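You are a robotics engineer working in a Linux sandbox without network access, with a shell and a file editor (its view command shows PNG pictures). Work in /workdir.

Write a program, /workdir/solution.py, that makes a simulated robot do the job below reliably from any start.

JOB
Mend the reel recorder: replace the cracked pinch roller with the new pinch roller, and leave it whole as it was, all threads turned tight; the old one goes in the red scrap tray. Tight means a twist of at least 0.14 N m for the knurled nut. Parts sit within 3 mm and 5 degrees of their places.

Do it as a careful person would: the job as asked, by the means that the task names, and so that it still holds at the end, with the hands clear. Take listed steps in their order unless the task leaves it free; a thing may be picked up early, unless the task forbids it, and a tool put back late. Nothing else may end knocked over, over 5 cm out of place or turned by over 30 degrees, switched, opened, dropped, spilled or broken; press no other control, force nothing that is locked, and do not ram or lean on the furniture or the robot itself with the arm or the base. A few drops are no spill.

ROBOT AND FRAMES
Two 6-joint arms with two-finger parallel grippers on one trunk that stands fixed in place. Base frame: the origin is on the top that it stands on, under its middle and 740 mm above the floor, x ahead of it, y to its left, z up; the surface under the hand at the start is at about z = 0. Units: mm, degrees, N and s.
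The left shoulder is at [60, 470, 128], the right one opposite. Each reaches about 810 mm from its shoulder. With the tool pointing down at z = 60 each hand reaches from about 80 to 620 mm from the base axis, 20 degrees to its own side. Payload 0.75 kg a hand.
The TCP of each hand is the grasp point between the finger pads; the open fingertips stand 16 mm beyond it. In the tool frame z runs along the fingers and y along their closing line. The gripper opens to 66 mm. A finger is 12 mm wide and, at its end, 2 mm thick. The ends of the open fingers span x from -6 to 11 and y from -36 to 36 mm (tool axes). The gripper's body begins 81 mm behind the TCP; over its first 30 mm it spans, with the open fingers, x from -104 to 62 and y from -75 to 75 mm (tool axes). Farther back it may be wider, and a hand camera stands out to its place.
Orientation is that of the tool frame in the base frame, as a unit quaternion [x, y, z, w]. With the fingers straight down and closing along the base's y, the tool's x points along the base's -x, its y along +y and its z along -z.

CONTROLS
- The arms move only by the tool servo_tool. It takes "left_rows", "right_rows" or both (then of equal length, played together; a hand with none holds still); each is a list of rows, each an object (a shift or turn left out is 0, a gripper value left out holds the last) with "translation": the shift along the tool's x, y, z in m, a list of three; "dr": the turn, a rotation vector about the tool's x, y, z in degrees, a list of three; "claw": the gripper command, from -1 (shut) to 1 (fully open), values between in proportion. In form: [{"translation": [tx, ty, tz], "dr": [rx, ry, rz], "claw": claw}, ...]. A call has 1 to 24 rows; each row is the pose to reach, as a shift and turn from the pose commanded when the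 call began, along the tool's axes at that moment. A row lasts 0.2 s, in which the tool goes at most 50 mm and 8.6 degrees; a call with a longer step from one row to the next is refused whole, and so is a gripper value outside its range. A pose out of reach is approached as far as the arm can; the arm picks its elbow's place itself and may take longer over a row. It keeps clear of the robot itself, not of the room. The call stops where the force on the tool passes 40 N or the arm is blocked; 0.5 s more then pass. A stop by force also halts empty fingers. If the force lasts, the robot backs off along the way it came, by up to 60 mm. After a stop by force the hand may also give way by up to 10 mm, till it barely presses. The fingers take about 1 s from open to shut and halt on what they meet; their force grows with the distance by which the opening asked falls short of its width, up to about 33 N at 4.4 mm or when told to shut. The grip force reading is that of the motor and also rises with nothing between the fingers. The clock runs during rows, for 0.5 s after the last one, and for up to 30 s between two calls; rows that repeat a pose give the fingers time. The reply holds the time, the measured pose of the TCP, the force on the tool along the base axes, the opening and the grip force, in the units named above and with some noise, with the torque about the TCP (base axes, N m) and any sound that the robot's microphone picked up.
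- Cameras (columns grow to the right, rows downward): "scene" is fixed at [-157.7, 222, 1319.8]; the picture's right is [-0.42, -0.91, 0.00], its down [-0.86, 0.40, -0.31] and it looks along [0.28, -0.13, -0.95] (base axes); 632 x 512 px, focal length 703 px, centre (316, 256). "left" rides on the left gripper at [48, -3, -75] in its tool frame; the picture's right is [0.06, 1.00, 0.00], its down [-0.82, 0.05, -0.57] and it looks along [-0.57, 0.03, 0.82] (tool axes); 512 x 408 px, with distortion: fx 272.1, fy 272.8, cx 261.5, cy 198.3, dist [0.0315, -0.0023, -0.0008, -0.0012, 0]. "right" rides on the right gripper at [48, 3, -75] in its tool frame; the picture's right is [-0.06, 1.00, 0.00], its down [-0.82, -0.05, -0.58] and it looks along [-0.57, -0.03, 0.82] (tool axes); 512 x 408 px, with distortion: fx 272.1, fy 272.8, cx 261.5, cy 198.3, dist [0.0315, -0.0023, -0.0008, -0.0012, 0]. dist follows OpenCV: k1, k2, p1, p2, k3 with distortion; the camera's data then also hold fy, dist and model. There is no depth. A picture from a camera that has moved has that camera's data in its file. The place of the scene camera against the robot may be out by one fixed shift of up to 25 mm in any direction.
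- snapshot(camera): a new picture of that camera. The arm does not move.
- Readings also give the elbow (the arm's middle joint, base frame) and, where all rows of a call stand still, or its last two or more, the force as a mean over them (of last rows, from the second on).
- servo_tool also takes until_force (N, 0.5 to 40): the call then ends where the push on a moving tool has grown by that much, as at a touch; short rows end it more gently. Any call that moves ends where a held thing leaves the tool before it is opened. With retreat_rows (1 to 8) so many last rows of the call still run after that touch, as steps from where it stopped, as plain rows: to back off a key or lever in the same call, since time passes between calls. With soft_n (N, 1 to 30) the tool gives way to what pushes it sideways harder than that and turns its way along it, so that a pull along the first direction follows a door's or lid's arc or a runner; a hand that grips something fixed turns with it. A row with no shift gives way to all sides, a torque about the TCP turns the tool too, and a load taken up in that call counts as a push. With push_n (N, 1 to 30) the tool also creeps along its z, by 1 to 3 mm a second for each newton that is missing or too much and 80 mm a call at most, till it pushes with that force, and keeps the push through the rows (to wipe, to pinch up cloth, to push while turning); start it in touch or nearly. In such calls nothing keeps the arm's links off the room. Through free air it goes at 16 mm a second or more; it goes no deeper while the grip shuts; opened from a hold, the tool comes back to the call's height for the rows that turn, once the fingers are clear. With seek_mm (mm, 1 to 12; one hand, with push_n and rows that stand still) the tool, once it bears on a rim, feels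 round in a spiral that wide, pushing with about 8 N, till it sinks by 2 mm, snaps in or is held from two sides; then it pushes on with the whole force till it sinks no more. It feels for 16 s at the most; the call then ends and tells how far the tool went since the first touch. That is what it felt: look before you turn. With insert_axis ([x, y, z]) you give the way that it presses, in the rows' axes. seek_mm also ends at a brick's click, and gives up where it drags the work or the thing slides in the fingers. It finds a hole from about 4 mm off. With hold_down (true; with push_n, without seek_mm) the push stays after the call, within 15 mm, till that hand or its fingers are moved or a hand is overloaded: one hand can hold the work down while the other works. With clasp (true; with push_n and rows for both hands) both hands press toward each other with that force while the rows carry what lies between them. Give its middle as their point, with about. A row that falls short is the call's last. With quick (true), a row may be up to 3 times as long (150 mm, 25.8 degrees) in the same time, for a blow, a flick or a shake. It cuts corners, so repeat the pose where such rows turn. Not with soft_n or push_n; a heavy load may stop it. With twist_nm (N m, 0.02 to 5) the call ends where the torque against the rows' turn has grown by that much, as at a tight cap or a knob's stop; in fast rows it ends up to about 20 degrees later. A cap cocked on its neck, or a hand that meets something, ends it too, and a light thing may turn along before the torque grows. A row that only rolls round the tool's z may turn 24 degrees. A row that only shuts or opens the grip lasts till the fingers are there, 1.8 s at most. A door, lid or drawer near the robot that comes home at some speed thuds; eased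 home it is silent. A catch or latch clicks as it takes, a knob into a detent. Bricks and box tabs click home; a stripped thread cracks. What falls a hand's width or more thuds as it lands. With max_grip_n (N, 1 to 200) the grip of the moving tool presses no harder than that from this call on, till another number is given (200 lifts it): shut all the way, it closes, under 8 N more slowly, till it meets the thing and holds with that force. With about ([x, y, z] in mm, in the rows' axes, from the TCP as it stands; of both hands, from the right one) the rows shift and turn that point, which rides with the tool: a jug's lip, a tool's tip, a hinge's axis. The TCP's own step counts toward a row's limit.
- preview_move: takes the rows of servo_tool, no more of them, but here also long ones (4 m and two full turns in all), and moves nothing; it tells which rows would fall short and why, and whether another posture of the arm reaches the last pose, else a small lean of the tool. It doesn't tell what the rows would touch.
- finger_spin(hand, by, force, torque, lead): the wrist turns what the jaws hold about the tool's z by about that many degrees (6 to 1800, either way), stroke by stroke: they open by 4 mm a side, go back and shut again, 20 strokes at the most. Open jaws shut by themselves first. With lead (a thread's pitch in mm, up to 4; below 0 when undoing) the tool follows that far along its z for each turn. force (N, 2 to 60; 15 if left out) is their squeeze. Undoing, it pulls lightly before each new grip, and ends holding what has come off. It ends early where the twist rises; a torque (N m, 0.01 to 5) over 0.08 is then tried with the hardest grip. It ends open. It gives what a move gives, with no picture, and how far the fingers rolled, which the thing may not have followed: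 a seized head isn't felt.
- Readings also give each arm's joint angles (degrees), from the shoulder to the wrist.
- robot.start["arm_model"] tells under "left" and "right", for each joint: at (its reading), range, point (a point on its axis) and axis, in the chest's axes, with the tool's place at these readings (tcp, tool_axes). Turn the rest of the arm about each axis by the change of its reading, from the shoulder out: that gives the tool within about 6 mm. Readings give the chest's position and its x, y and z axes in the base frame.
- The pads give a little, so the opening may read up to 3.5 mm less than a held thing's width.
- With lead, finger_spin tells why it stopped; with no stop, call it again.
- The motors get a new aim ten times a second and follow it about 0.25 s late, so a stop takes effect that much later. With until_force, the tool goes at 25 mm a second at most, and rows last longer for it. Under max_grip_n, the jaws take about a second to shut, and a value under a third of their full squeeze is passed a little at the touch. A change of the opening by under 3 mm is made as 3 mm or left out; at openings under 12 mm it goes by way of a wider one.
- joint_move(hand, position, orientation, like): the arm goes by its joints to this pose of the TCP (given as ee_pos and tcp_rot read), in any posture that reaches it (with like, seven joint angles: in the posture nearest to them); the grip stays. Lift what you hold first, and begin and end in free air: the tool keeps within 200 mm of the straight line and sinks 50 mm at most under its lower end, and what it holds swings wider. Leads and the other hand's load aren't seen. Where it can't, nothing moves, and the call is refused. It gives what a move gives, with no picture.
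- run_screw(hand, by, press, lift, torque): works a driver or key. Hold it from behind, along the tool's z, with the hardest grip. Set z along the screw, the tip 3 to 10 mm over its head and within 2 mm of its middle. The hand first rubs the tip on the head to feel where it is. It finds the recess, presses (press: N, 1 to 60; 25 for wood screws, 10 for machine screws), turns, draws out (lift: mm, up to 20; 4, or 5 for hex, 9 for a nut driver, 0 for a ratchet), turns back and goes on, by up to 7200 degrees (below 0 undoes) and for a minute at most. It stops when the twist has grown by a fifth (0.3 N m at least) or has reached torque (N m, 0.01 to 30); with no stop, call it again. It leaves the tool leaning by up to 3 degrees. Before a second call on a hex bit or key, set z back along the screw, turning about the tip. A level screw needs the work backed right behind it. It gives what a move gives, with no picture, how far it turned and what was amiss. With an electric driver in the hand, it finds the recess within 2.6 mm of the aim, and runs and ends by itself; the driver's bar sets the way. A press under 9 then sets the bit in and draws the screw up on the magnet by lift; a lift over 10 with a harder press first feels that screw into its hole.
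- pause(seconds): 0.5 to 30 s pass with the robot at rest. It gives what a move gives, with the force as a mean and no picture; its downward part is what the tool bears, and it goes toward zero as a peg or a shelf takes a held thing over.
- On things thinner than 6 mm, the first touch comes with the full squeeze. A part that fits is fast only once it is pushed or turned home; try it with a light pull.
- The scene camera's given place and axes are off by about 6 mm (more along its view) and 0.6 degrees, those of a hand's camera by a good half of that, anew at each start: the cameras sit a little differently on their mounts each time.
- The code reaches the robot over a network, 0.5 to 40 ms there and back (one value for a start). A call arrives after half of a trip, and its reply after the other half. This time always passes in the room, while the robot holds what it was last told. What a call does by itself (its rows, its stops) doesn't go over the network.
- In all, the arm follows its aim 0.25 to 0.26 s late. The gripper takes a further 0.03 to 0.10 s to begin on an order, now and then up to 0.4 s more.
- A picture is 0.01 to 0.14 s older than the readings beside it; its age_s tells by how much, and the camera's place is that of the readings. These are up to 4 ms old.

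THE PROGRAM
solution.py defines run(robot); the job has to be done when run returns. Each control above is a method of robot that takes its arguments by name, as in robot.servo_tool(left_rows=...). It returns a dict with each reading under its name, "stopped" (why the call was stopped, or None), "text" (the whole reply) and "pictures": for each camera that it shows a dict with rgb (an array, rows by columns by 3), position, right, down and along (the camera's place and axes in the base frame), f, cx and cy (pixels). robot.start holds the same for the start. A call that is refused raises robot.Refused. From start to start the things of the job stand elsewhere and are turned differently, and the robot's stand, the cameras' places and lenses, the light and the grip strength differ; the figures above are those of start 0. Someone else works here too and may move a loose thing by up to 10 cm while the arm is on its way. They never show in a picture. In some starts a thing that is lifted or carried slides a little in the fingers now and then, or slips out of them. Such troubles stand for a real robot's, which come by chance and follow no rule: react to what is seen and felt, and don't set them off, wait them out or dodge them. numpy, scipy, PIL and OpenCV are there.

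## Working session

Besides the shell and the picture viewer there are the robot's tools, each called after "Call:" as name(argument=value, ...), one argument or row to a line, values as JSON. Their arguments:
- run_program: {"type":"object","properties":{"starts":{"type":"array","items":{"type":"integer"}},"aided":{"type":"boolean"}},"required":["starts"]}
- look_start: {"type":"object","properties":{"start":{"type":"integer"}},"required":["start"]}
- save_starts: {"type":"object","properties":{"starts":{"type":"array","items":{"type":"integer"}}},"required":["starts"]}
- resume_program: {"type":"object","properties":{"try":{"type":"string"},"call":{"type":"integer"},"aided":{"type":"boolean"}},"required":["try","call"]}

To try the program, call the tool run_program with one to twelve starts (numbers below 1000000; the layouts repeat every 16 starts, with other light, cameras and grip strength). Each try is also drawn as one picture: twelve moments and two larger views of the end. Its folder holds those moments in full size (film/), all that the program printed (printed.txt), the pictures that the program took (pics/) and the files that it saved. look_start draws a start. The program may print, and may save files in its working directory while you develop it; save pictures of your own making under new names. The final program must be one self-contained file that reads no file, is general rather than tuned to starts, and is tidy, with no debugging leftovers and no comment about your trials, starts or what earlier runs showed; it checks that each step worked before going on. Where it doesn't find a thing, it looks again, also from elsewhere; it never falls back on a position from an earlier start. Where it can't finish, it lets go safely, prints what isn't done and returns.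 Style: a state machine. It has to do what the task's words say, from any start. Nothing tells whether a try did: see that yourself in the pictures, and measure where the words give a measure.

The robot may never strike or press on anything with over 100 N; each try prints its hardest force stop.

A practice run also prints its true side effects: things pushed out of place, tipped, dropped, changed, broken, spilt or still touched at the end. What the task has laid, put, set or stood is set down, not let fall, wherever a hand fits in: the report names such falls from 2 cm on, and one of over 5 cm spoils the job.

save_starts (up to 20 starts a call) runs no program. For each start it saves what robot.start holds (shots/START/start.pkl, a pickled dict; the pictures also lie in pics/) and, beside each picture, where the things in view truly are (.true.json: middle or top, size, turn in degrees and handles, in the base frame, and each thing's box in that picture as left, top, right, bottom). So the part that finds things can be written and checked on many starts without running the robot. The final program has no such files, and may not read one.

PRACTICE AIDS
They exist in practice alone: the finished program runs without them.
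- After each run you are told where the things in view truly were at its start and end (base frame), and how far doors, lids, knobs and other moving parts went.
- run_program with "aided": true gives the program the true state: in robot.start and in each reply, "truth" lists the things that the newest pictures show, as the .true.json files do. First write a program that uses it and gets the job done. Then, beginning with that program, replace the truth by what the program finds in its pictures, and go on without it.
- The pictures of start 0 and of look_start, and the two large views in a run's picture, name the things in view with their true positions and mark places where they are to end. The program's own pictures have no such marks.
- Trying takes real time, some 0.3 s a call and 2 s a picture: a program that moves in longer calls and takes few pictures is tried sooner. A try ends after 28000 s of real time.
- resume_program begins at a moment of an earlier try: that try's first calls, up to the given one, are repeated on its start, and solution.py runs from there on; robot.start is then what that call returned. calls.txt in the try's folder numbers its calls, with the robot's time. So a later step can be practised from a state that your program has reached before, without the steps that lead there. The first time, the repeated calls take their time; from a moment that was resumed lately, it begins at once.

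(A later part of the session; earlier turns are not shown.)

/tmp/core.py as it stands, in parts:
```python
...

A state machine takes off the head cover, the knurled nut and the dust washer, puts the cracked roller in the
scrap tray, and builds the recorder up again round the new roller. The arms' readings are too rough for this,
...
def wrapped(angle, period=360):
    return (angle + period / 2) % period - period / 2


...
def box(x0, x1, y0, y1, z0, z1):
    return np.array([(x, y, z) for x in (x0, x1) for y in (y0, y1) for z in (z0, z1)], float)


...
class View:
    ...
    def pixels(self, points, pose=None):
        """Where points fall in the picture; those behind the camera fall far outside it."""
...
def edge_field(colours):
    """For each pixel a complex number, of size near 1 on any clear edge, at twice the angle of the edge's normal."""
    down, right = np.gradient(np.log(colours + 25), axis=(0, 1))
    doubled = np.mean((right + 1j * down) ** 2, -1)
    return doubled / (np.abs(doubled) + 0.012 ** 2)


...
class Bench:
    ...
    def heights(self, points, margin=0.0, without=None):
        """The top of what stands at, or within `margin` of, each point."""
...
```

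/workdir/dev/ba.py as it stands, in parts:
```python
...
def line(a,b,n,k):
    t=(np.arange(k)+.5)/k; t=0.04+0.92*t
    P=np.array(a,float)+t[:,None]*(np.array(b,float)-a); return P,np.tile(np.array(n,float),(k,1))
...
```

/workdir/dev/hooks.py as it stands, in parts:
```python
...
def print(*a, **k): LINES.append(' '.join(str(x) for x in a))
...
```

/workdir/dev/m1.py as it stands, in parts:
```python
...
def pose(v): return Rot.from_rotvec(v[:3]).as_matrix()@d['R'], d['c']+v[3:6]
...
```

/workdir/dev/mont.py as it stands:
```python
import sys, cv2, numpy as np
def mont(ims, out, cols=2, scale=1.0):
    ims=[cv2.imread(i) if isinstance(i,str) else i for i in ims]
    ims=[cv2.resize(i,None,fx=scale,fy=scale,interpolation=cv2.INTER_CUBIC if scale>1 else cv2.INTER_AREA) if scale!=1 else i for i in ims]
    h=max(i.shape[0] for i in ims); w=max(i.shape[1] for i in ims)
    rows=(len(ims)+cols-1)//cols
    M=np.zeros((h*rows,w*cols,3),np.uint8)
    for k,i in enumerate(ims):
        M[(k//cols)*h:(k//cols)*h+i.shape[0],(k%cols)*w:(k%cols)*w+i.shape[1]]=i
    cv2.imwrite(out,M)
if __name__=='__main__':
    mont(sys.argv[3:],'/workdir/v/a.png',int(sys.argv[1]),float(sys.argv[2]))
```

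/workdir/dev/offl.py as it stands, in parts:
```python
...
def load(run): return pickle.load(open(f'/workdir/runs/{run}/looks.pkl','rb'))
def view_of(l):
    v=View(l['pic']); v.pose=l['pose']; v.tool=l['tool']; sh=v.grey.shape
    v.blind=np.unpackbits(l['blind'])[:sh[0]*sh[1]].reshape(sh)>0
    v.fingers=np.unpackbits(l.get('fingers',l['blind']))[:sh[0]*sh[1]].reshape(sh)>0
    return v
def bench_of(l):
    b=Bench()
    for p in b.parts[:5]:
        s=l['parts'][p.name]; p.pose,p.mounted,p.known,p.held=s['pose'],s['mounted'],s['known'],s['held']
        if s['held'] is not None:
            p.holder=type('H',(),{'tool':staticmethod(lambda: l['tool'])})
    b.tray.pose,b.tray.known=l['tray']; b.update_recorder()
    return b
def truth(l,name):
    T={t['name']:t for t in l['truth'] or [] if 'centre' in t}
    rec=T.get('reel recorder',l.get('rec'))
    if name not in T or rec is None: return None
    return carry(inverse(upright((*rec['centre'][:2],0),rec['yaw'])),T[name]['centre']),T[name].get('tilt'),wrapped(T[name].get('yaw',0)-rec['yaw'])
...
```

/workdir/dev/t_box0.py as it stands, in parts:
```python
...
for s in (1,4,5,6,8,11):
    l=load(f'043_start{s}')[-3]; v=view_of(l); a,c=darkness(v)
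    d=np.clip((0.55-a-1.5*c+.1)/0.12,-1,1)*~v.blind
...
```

```bash
cd /workdir/dev; cat > t_box1.py <<'E'
from offl import *
from mont import mont
import time
HALF=np.array([58.3,22.6,23.0])
CORNERS = box(-1,1,-1,1,-1,1)*HALF
PAIRS = np.array([(a, b) for a in range(8) for b in range(a) if a ^ b in (1, 2, 4)])
LEN = np.linalg.norm(CORNERS[PAIRS[:,0]]-CORNERS[PAIRS[:,1]],axis=1)
INNER = np.array(list(product(np.linspace(-52,52,7),(-17,17),(-17,17))))
LAM=float(sys.argv[1]) if len(sys.argv)>1 else .3
INT=float(sys.argv[2]) if len(sys.argv)>2 else 0
def fields(view, blurs):
    shown = cv2.erode((~view.blind).astype(np.uint8), np.ones((3, 3), np.uint8))
    bright = view.rgb.max(2)
    dark = np.clip((0.75 - (bright + 1.5 * np.ptp(view.rgb, axis=2)) / np.median(bright[shown > 0])) / 0.3, -1, 1) * shown
    down, right = np.gradient(np.log(bright + 15))
    slope = (right + 1j * down) * shown / (np.hypot(right, down) + 0.04)
    dbl = edge_field(view.rgb)*shown
    return [[np.pad(gaussian_filter(f, b)*w,1) for f,w in ((slope,np.sqrt(b)),(dark,1),(dbl,np.sqrt(b)))] for b in blurs]
def poses(x):
    return Rotation.from_euler("xyz", x[..., 3:].reshape(-1, 3), degrees=True).as_matrix().transpose(0, 2, 1), x.reshape(-1, 1, 6)[..., :3]
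def corners(x):
    R,t=poses(x); return CORNERS@R+t
def at(field,s): return field[np.clip(np.rint(s.imag+1), 0, field.shape[0] - 1).astype(int), np.clip(np.rint(s.real+1), 0, field.shape[1] - 1).astype(int)]
def flux(view, field, R, t):
    px = view.pixels(CORNERS@R+t) @ [1, 1j]
    start, way = px[:, PAIRS[:, 0], None], (px[:, PAIRS[:, 1]] - px[:, PAIRS[:, 0]])[..., None]
    sides = ((px[:, None] - start) * way.conj()).imag
    out = (sides.min(-1) > -1e-3) * 1.0 - (sides.max(-1) < 1e-3)
    s = start + way * np.linspace(0.04, 0.96, 13)
    n = -1j*way[...,0]/(np.abs(way[...,0])+1e-6)
    e = out * (at(field[0],s).mean(-1) * n.conj()).real
    if INT: e = e + INT*(at(field[2],s).mean(-1) * n.conj()**2).real*(out!=0)
    return e@LEN/400 + LAM*at(field[1], view.pixels(INNER@R+t)@[1,1j]).mean(-1)
def search_box(views, bench, centre, reach, seed=0):
    rng = np.random.default_rng(seed)
    blurs = (8, 6, 4, 2.5, 1.5, 1)
    F = [fields(v, blurs) for v in views]
    x = rng.uniform(-1, 1, (8000, 6)) * (reach, reach, 0, 45, 45, 90) + (*centre, 0, 0, 0, 0)
    c = corners(x); pts = np.concatenate([c[:, :4] * (1 - t) + c[:, 4:] * t for t in np.linspace(0, 1, 6)], 1)
    x[:, 2] = np.max(bench.heights(pts, 0, bench.cover) - pts[..., 2], 1) - 5
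    def score(x, k):
        R,t = poses(x); return sum(flux(v, f[k], R,t) for v, f in zip(views, F)).reshape(x.shape[:-1])
    for k, (keep, step) in enumerate(zip((120, 40, 16, 8, 4, 2), (8, 5, 3, 2, 1, .5))):
        x = x[np.argsort(-score(x, k))[:keep]]
        for _ in range(8):
            tries = x[:, None] + rng.normal(0, step, (keep, 1920 // keep // 2 + 8, 6)) * (rng.random((keep, 1920 // keep // 2 + 8, 6)) < .5); tries[:, 0] = x
            s = score(tries, k); x = tries[np.arange(keep), s.argmax(1)]
    s = score(x, k); return x[s.argmax()], s.max()
if __name__=='__main__':
  ims=[]
  for s in range(12):
    L=load(f'043_start{s}')[-4:]; V=[view_of(l) for l in L]; b=bench_of(L[0]); t=truth(L[0],'head cover')
    out=[]
    for seed in (0,1):
        t0=time.time(); x,sc=search_box(V,b,b.cover.pose[:2,3],140,seed)
        out.append(f'err {np.round(x[:3]-t[0])} ang {np.round(wrapped(x[3:],np.array([90,360,180])))} {sc:.2f}')
    print(s,*out,'true',t[1:],'%.1fs'%(time.time()-t0))
    im=np.ascontiguousarray(L[0]['pic']['rgb'][...,::-1]); px=V[0].pixels(corners(x)[0]).astype(int)
    for a,c in PAIRS: cv2.line(im,tuple(px[a].tolist()),tuple(px[c].tolist()),(0,255,0),1)
    ims.append(im[:260])
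  mont(ims,'/workdir/v/a.png',3,1)
E
nproc; python t_box1.py .3 0 > /tmp/o1 & python t_box1.py .3 0.7 > /tmp/o2; wait; cat /tmp/o1 /tmp/o2
```

```text
2
0 err [-1.  2. -2.] ang [21.  4.  1.] 2.08 err [-2. -4. -2.] ang [5. 7. 1.] 2.08 true (17, 1.0) 3.5s
1 err [-0.  0. -3.] ang [  0.  -0. -13.] 2.75 err [-0.  0. -3.] ang [  0.   0. -13.] 2.75 true (90, -13.0) 3.3s
2 err [ 1. -3. -1.] ang [ 7. -5. -9.] 2.20 err [ 1. -3. -0.] ang [ 7. -5. -9.] 2.20 true (17, -6.0) 3.3s
3 err [ 0.  0. -3.] ang [ 1. -1.  3.] 2.88 err [ 0.  0. -4.] ang [ 0. -0.  3.] 2.87 true (90, 3.0) 3.3s
4 err [-2. -3. -3.] ang [ 2.  6. -7.] 2.33 err [-1. -3. -3.] ang [ 2.  7. -7.] 2.33 true (16, -7.0) 3.2s
5 err [-25.  12. -21.] ang [ 17. -66.  70.] 2.52 err [-23.   9. -27.] ang [22. 57. 31.] 2.51 true (180, 174.0) 3.1s
6 err [-0.  0. -4.] ang [ 2. -1. -7.] 3.07 err [-0. -0. -4.] ang [ 3. -1. -7.] 3.07 true (90, -6.0) 2.9s
7 err [ 1. -4. -3.] ang [ 3. -3. -3.] 2.14 err [ 39.  -6. -34.] ang [30. 85. 25.] 2.50 true (20, -3.0) 3.3s
8 err [-2. -3. -3.] ang [  6.   1. -18.] 2.28 err [ 1. -4. -2.] ang [  6.   0. -19.] 2.27 true (17, -19.0) 3.2s
9 err [ 0.  0. -3.] ang [ 1. -0. -6.] 2.91 err [ 0. -0. -3.] ang [-1. -0. -6.] 2.90 true (90, -5.0) 3.0s
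10 err [ 41.  -8. -42.] ang [19. 83. 11.] 2.41 err [-0. -3. -4.] ang [ 2.  3. -9.] 2.34 true (16, -8.0) 3.2s
11 err [-1.  3. -3.] ang [-10.  37. -25.] 2.99 err [-1.  3. -4.] ang [-10.  37. -25.] 3.00 true (40, -26.0) 2.9s
0 err [-1.  2. -3.] ang [21.  4.  1.] 3.59 err [-1.  1. -3.] ang [19.  2.  1.] 3.66 true (17, 1.0) 3.9s
1 err [-0. -0. -3.] ang [  1.  -1. -13.] 4.49 err [-0.  0. -3.] ang [  0.  -0. -13.] 4.48 true (90, -13.0) 3.8s
2 err [-3. -3. -0.] ang [ 7.  8. -3.] 3.55 err [ 1. -2. -3.] ang [ 6. -3. -7.] 3.55 true (17, -6.0) 3.6s
3 err [ 0.  0. -4.] ang [1. 0. 3.] 4.68 err [ 0.  0. -4.] ang [1. 0. 3.] 4.67 true (90, 3.0) 3.7s
4 err [-1. -3. -4.] ang [ 2.  7. -6.] 3.95 err [-1. -3. -4.] ang [ 2.  7. -7.] 3.96 true (16, -7.0) 3.7s
5 err [  5.   2. -10.] ang [ 6. -4. -6.] 3.95 err [ 5.  2. -8.] ang [ 6. -2. -5.] 3.95 true (180, 174.0) 3.4s
6 err [-0.  0. -4.] ang [ 2. -0. -7.] 4.84 err [-0.  0. -4.] ang [ 2. -0. -7.] 4.84 true (90, -6.0) 3.6s
7 err [-0.  1. -3.] ang [19.  1. -3.] 3.93 err [ 0.  1. -3.] ang [20.  0. -3.] 3.93 true (20, -3.0) 3.8s
8 err [-1. -3. -3.] ang [  6.  -1. -19.] 3.91 err [-1. -3. -3.] ang [  6.  -1. -19.] 3.91 true (17, -19.0) 3.6s
9 err [ 0.  0. -3.] ang [ 0. -0. -6.] 4.74 err [ 0.  0. -3.] ang [ 0. -0. -6.] 4.75 true (90, -5.0) 3.6s
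10 err [ 0.  2. -3.] ang [19.  3. -9.] 3.89 err [ 0.  3. -3.] ang [19.  3. -9.] 3.91 true (16, -8.0) 3.6s
11 err [-1.  3. -4.] ang [-11.  36. -26.] 4.83 err [-1.  3. -4.] ang [-11.  37. -25.] 4.82 true (40, -26.0) 3.6s
```

```bash
cd /workdir/dev; cmp ../solution.py final_042.py && echo "solution = final_042"; diff -r src src_042 && echo "src unchanged"
python - <<'E'
from offl import *
from mont import mont
ims=[]
for s,k,(a,b,c,d) in ((3,-4,(40,220,200,480)),(5,-4,(20,200,0,280)),(4,-4,(0,180,170,450)),(11,-4,(40,220,200,480))):
    ims.append(np.ascontiguousarray(255*(load(f'043_start{s}')[k]['pic']['rgb'][a:b,c:d,::-1]/255.)**.7).astype(np.uint8))
mont(ims,'/workdir/v/a.png',2,2.2)
E
```

```text
solution = final_042
src unchanged
```

View /workdir/v/a.png

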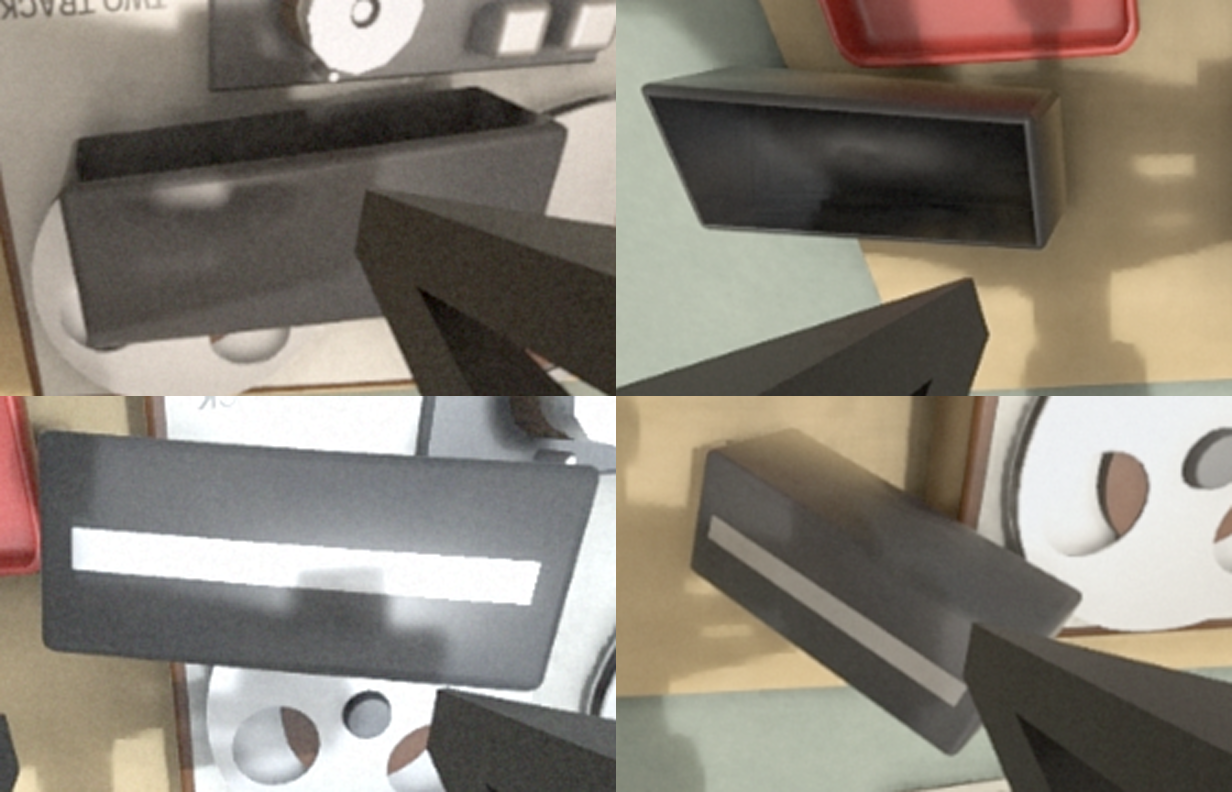

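```bash
cd /workdir/dev; cat > t_box2.py <<'E'
from offl import *
from mont import mont
from itertools import combinations
import time
P=dict(lam=.3,uns=1.,pen=.25,n=12000)
P.update({a.split('=')[0]:float(a.split('=')[1]) for a in sys.argv[1:] if '=' in a})
HALF=np.array([57.8,22.0,22.6])
CORNERS = box(-1,1,-1,1,-1,1)*HALF
LINES=np.array([(a,b,np.zeros(3)) for a,b in combinations(CORNERS,2) if np.sum(a!=b)==1]+[((-50,y,24),(50,y,24),(0,3*y,24)) for y in (-4.1,4.1)])
LEN=np.linalg.norm(LINES[:,0]-LINES[:,1],axis=1)
MID=LINES[:,:2].mean(1); FACES=np.sign(MID)*(np.abs(MID)>=HALF)
INNER = np.array(list(product(np.linspace(-52,52,7),(-17,17),(-17,17))))
BLURS=(8, 6, 4, 2.5, 1.5, 1)
def fields(view):
    shown = cv2.erode((~view.blind).astype(np.uint8), np.ones((3, 3), np.uint8))
    bright = view.rgb.max(2)
    dark = np.clip((0.75 - (bright + 1.5 * np.ptp(view.rgb, axis=2)) / np.median(bright[shown > 0])) / 0.3, -1, 1)
    down, right = np.gradient(np.log(bright + 15))
    slope = (right + 1j * down) / (np.hypot(right, down) + 0.04)
    layers=np.stack([slope,edge_field(view.rgb),shown,dark],-1)*shown[...,None]
    return [np.pad(gaussian_filter(layers.astype(np.complex64), (b,b,0))*(b**.5,b**.5,1,1),((1,1),(1,1),(0,0))).astype(np.complex64) for b in BLURS]
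def poses(x):
    return Rotation.from_euler("xyz", x[..., 3:].reshape(-1, 3), degrees=True).as_matrix().transpose(0, 2, 1), x.reshape(-1, 1, 6)[..., :3]
def at(field,s): return field[np.clip(np.rint(s.imag+1), 0, field.shape[0] - 1).astype(int), np.clip(np.rint(s.real+1), 0, field.shape[1] - 1).astype(int)]
def support(view, field, R, t):
    start,end,darker = (view.pixels(LINES[:,k]@R+t) @ [1, 1j] for k in range(3))
    faces=np.sum(FACES*((view.pose[:3,3]-t)@R.transpose(0,2,1))>HALF,-1)
    n=1j*np.exp(1j*np.angle(end-start)); n*=np.sign(((start-darker)*n.conj()).real)
    slope,dbl,shown,_=at(field,start[...,None]+(end-start)[...,None]*np.linspace(.04,.96,13)).mean(2).transpose(2,0,1)
    e=(faces==1)*slope*n.conj()+(faces>0)*(P['uns']*dbl*n.conj()**2-P['pen']*shown)
    return e.real@LEN/400 + P['lam']*at(field, view.pixels(INNER@R+t)@[1,1j])[...,3].real.mean(-1)
def search_box(views, F, bench, centre, reach, seed=0):
    rng = np.random.default_rng(seed)
    x = rng.uniform(-1, 1, (int(P['n']), 6)) * (reach, reach, 0, 180, 50, 90) + (*centre, 0, 0, 0, 0)
    R,t=poses(x); pts=np.linspace(CORNERS[:4],CORNERS[4:],6).reshape(-1,3)@R+t
    x[:, 2] = np.max(bench.heights(pts, 0, bench.cover) - pts[..., 2], 1) - 5
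    def score(x, k):
        R,t = poses(x); return sum(support(v, f[k], R,t) for v, f in zip(views, F)).reshape(x.shape[:-1])
    for k, (keep, step) in enumerate(zip((120, 40, 16, 8, 4, 2), (8, 5, 3, 2, 1, .5))):
        x = x[np.argsort(-score(x, k))[:keep]]
        for _ in range(8):
            size=(keep, 960 // keep + 8, 6)
            tries = x[:, None] + rng.normal(0, step, size) * (rng.random(size) < .5); tries[:, :4] = x[:,None]+np.outer(range(0,360,90),np.eye(6)[3])
            s = score(tries, k); x = tries[np.arange(keep), s.argmax(1)]
    s = score(x, k); x=x[s.argmax()]
    return x, np.array([support(v,f[-1],*poses(x))[0] for v,f in zip(views,F)])
if __name__=='__main__':
  for s in range(12):
    L=load(f'043_start{s}')[-4:]; V=[view_of(l) for l in L]; b=bench_of(L[0]); t=truth(L[0],'head cover')
    out=[]; F=[fields(v) for v in V]
    for seed in (0,1):
        t0=time.time(); x,sc=search_box(V,F,b,b.cover.pose[:2,3],140,seed)
        out.append(f'err {np.round(x[:3]-t[0])} ang {np.round(wrapped(x[3:],np.array([360,360,360])))} {sc.sum():.1f}')
    print(s,*out,sc.round(1),'true',t[1:],'%.1fs'%(time.time()-t0))
E
python t_box2.py > /tmp/o1 & python t_box2.py lam=0 > /tmp/o2; wait; cat /tmp/o1 /tmp/o2
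```

```text
0 err [-1.  1. -1.] ang [19.  4.  1.] 6.7 err [-0.  1. -1.] ang [19.  3.  1.] 6.6 [1.9 1.1 2.2 1.4] true (17, 1.0) 5.1s
1 err [-0. -0. -1.] ang [-89.  -1. -13.] 5.0 err [-0. -0. -1.] ang [-88.  -1. -14.] 5.0 [1.4 1.  1.3 1.2] true (90, -13.0) 5.2s
2 err [-0. -3. -0.] ang [ 8. -1. -7.] 5.7 err [-3. -4.  2.] ang [ 8.  9. -3.] 5.6 [1.5 0.9 2.2 1. ] true (17, -6.0) 5.3s
3 err [ 0. -0. -1.] ang [179.  -0.   3.] 5.2 err [ 0. -0. -2.] ang [180.   0.   3.] 5.2 [1.5 0.9 1.8 0.9] true (90, 3.0) 5.4s
4 err [-1.  2. -0.] ang [20.  6. -6.] 6.7 err [-1.  0. -1.] ang [14.  6. -6.] 6.5 [1.8 1.3 2.1 1.2] true (16, -7.0) 4.8s
5 err [ 4.  1. -7.] ang [95. -2. -6.] 4.8 err [ 4.  1. -6.] ang [95. -2. -6.] 4.8 [1.9 1.1 0.6 1.2] true (180, 174.0) 4.8s
6 err [ 0. -1. -2.] ang [-179.   -0.   -6.] 5.5 err [-0. -1. -2.] ang [-179.   -0.   -7.] 5.5 [1.6 1.1 1.6 1.1] true (90, -6.0) 4.9s
7 err [-0.  1. -1.] ang [20.  0. -3.] 6.8 err [ 0.  1. -1.] ang [20.  0. -3.] 6.8 [2.4 0.9 2.3 1.2] true (20, -3.0) 5.0s
8 err [-0. -0. -1.] ang [ 16.  -1. -20.] 6.2 err [-0. -0. -1.] ang [ 16.  -1. -19.] 6.2 [2.1 1.3 1.8 1. ] true (17, -19.0) 5.2s
9 err [ 0. -1. -0.] ang [-88.  -0.  -6.] 5.1 err [ 1. -1. -0.] ang [-88.  -0.  -6.] 5.1 [1.5 1.1 1.3 1.2] true (90, -5.0) 5.0s
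10 err [-2. -4. -1.] ang [ 3.  9. -8.] 5.1 err [ 1.  2. -1.] ang [19.  3. -9.] 6.8 [2.5 0.6 2.3 1.4] true (16, -8.0) 5.0s
11 err [-1.  1. -1.] ang [-16.  37. -26.] 8.3 err [-1.  2. -1.] ang [-16.  37. -26.] 8.3 [2.1 1.8 2.2 2.2] true (40, -26.0) 4.7s
0 err [-1.  1. -0.] ang [19.  3.  1.] 6.2 err [-1.  1. -0.] ang [19.  4.  1.] 6.2 [1.8 1.1 2.  1.3] true (17, 1.0) 5.0s
1 err [-0. -1. -1.] ang [-89.  -1. -14.] 4.3 err [-0. -1. -0.] ang [-89.  -1. -13.] 4.3 [1.2 0.9 1.1 1.1] true (90, -13.0) 5.1s
2 err [-0. -3. -1.] ang [ 8. -1. -7.] 5.4 err [ 1. -4. -1.] ang [ 6. -7. -9.] 5.1 [1.7 0.8 1.3 1.2] true (17, -6.0) 4.9s
3 err [ 0. -0. -1.] ang [180.  -0.   3.] 4.6 err [ 0. -0. -1.] ang [180.  -0.   3.] 4.7 [1.3 0.9 1.5 0.9] true (90, 3.0) 5.0s
4 err [-113.  221.  -72.] ang [118. -19. -21.] 2.6 err [ 3. 26.  5.] ang [103.   6.  -6.] 3.1 [1.3 0.1 1.1 0.5] true (16, -7.0) 5.1s
5 err [ 4.  2. -7.] ang [96. -2. -6.] 4.0 err [ 4.  1. -6.] ang [95. -2. -6.] 4.1 [1.6 0.9 0.5 1. ] true (180, 174.0) 4.8s
6 err [-0. -1. -2.] ang [-180.   -1.   -7.] 4.7 err [-0. -0. -2.] ang [-179.    0.   -7.] 4.7 [1.4 0.9 1.4 1. ] true (90, -6.0) 4.9s
7 err [-0.  1. -1.] ang [20.  0. -3.] 6.2 err [-2. -3.  7.] ang [-66. -31. -15.] 3.2 [1.1 0.5 1.3 0.4] true (20, -3.0) 4.6s
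8 err [-2. -3. -4.] ang [  6.  -2. -19.] 5.0 err [-0. -1. -2.] ang [ 15.  -1. -19.] 5.5 [1.9 1.1 1.5 0.9] true (17, -19.0) 5.0s
9 err [ 0. -0. -1.] ang [-90.  -0.  -6.] 4.3 err [ 0. -0. -1.] ang [-91.   0.  -5.] 4.3 [1.3 0.9 1.1 1. ] true (90, -5.0) 4.6s
10 err [ 86. 225. -49.] ang [139. -26. -33.] 3.6 err [ 0.  2. -1.] ang [19.  3. -9.] 6.2 [2.3 0.6 2.  1.3] true (16, -8.0) 4.9s
11 err [-1.  2. -1.] ang [-16.  37. -26.] 7.5 err [-1.  1. -1.] ang [-16.  37. -26.] 7.5 [1.9 1.7 2.  1.9] true (40, -26.0) 4.7s
```

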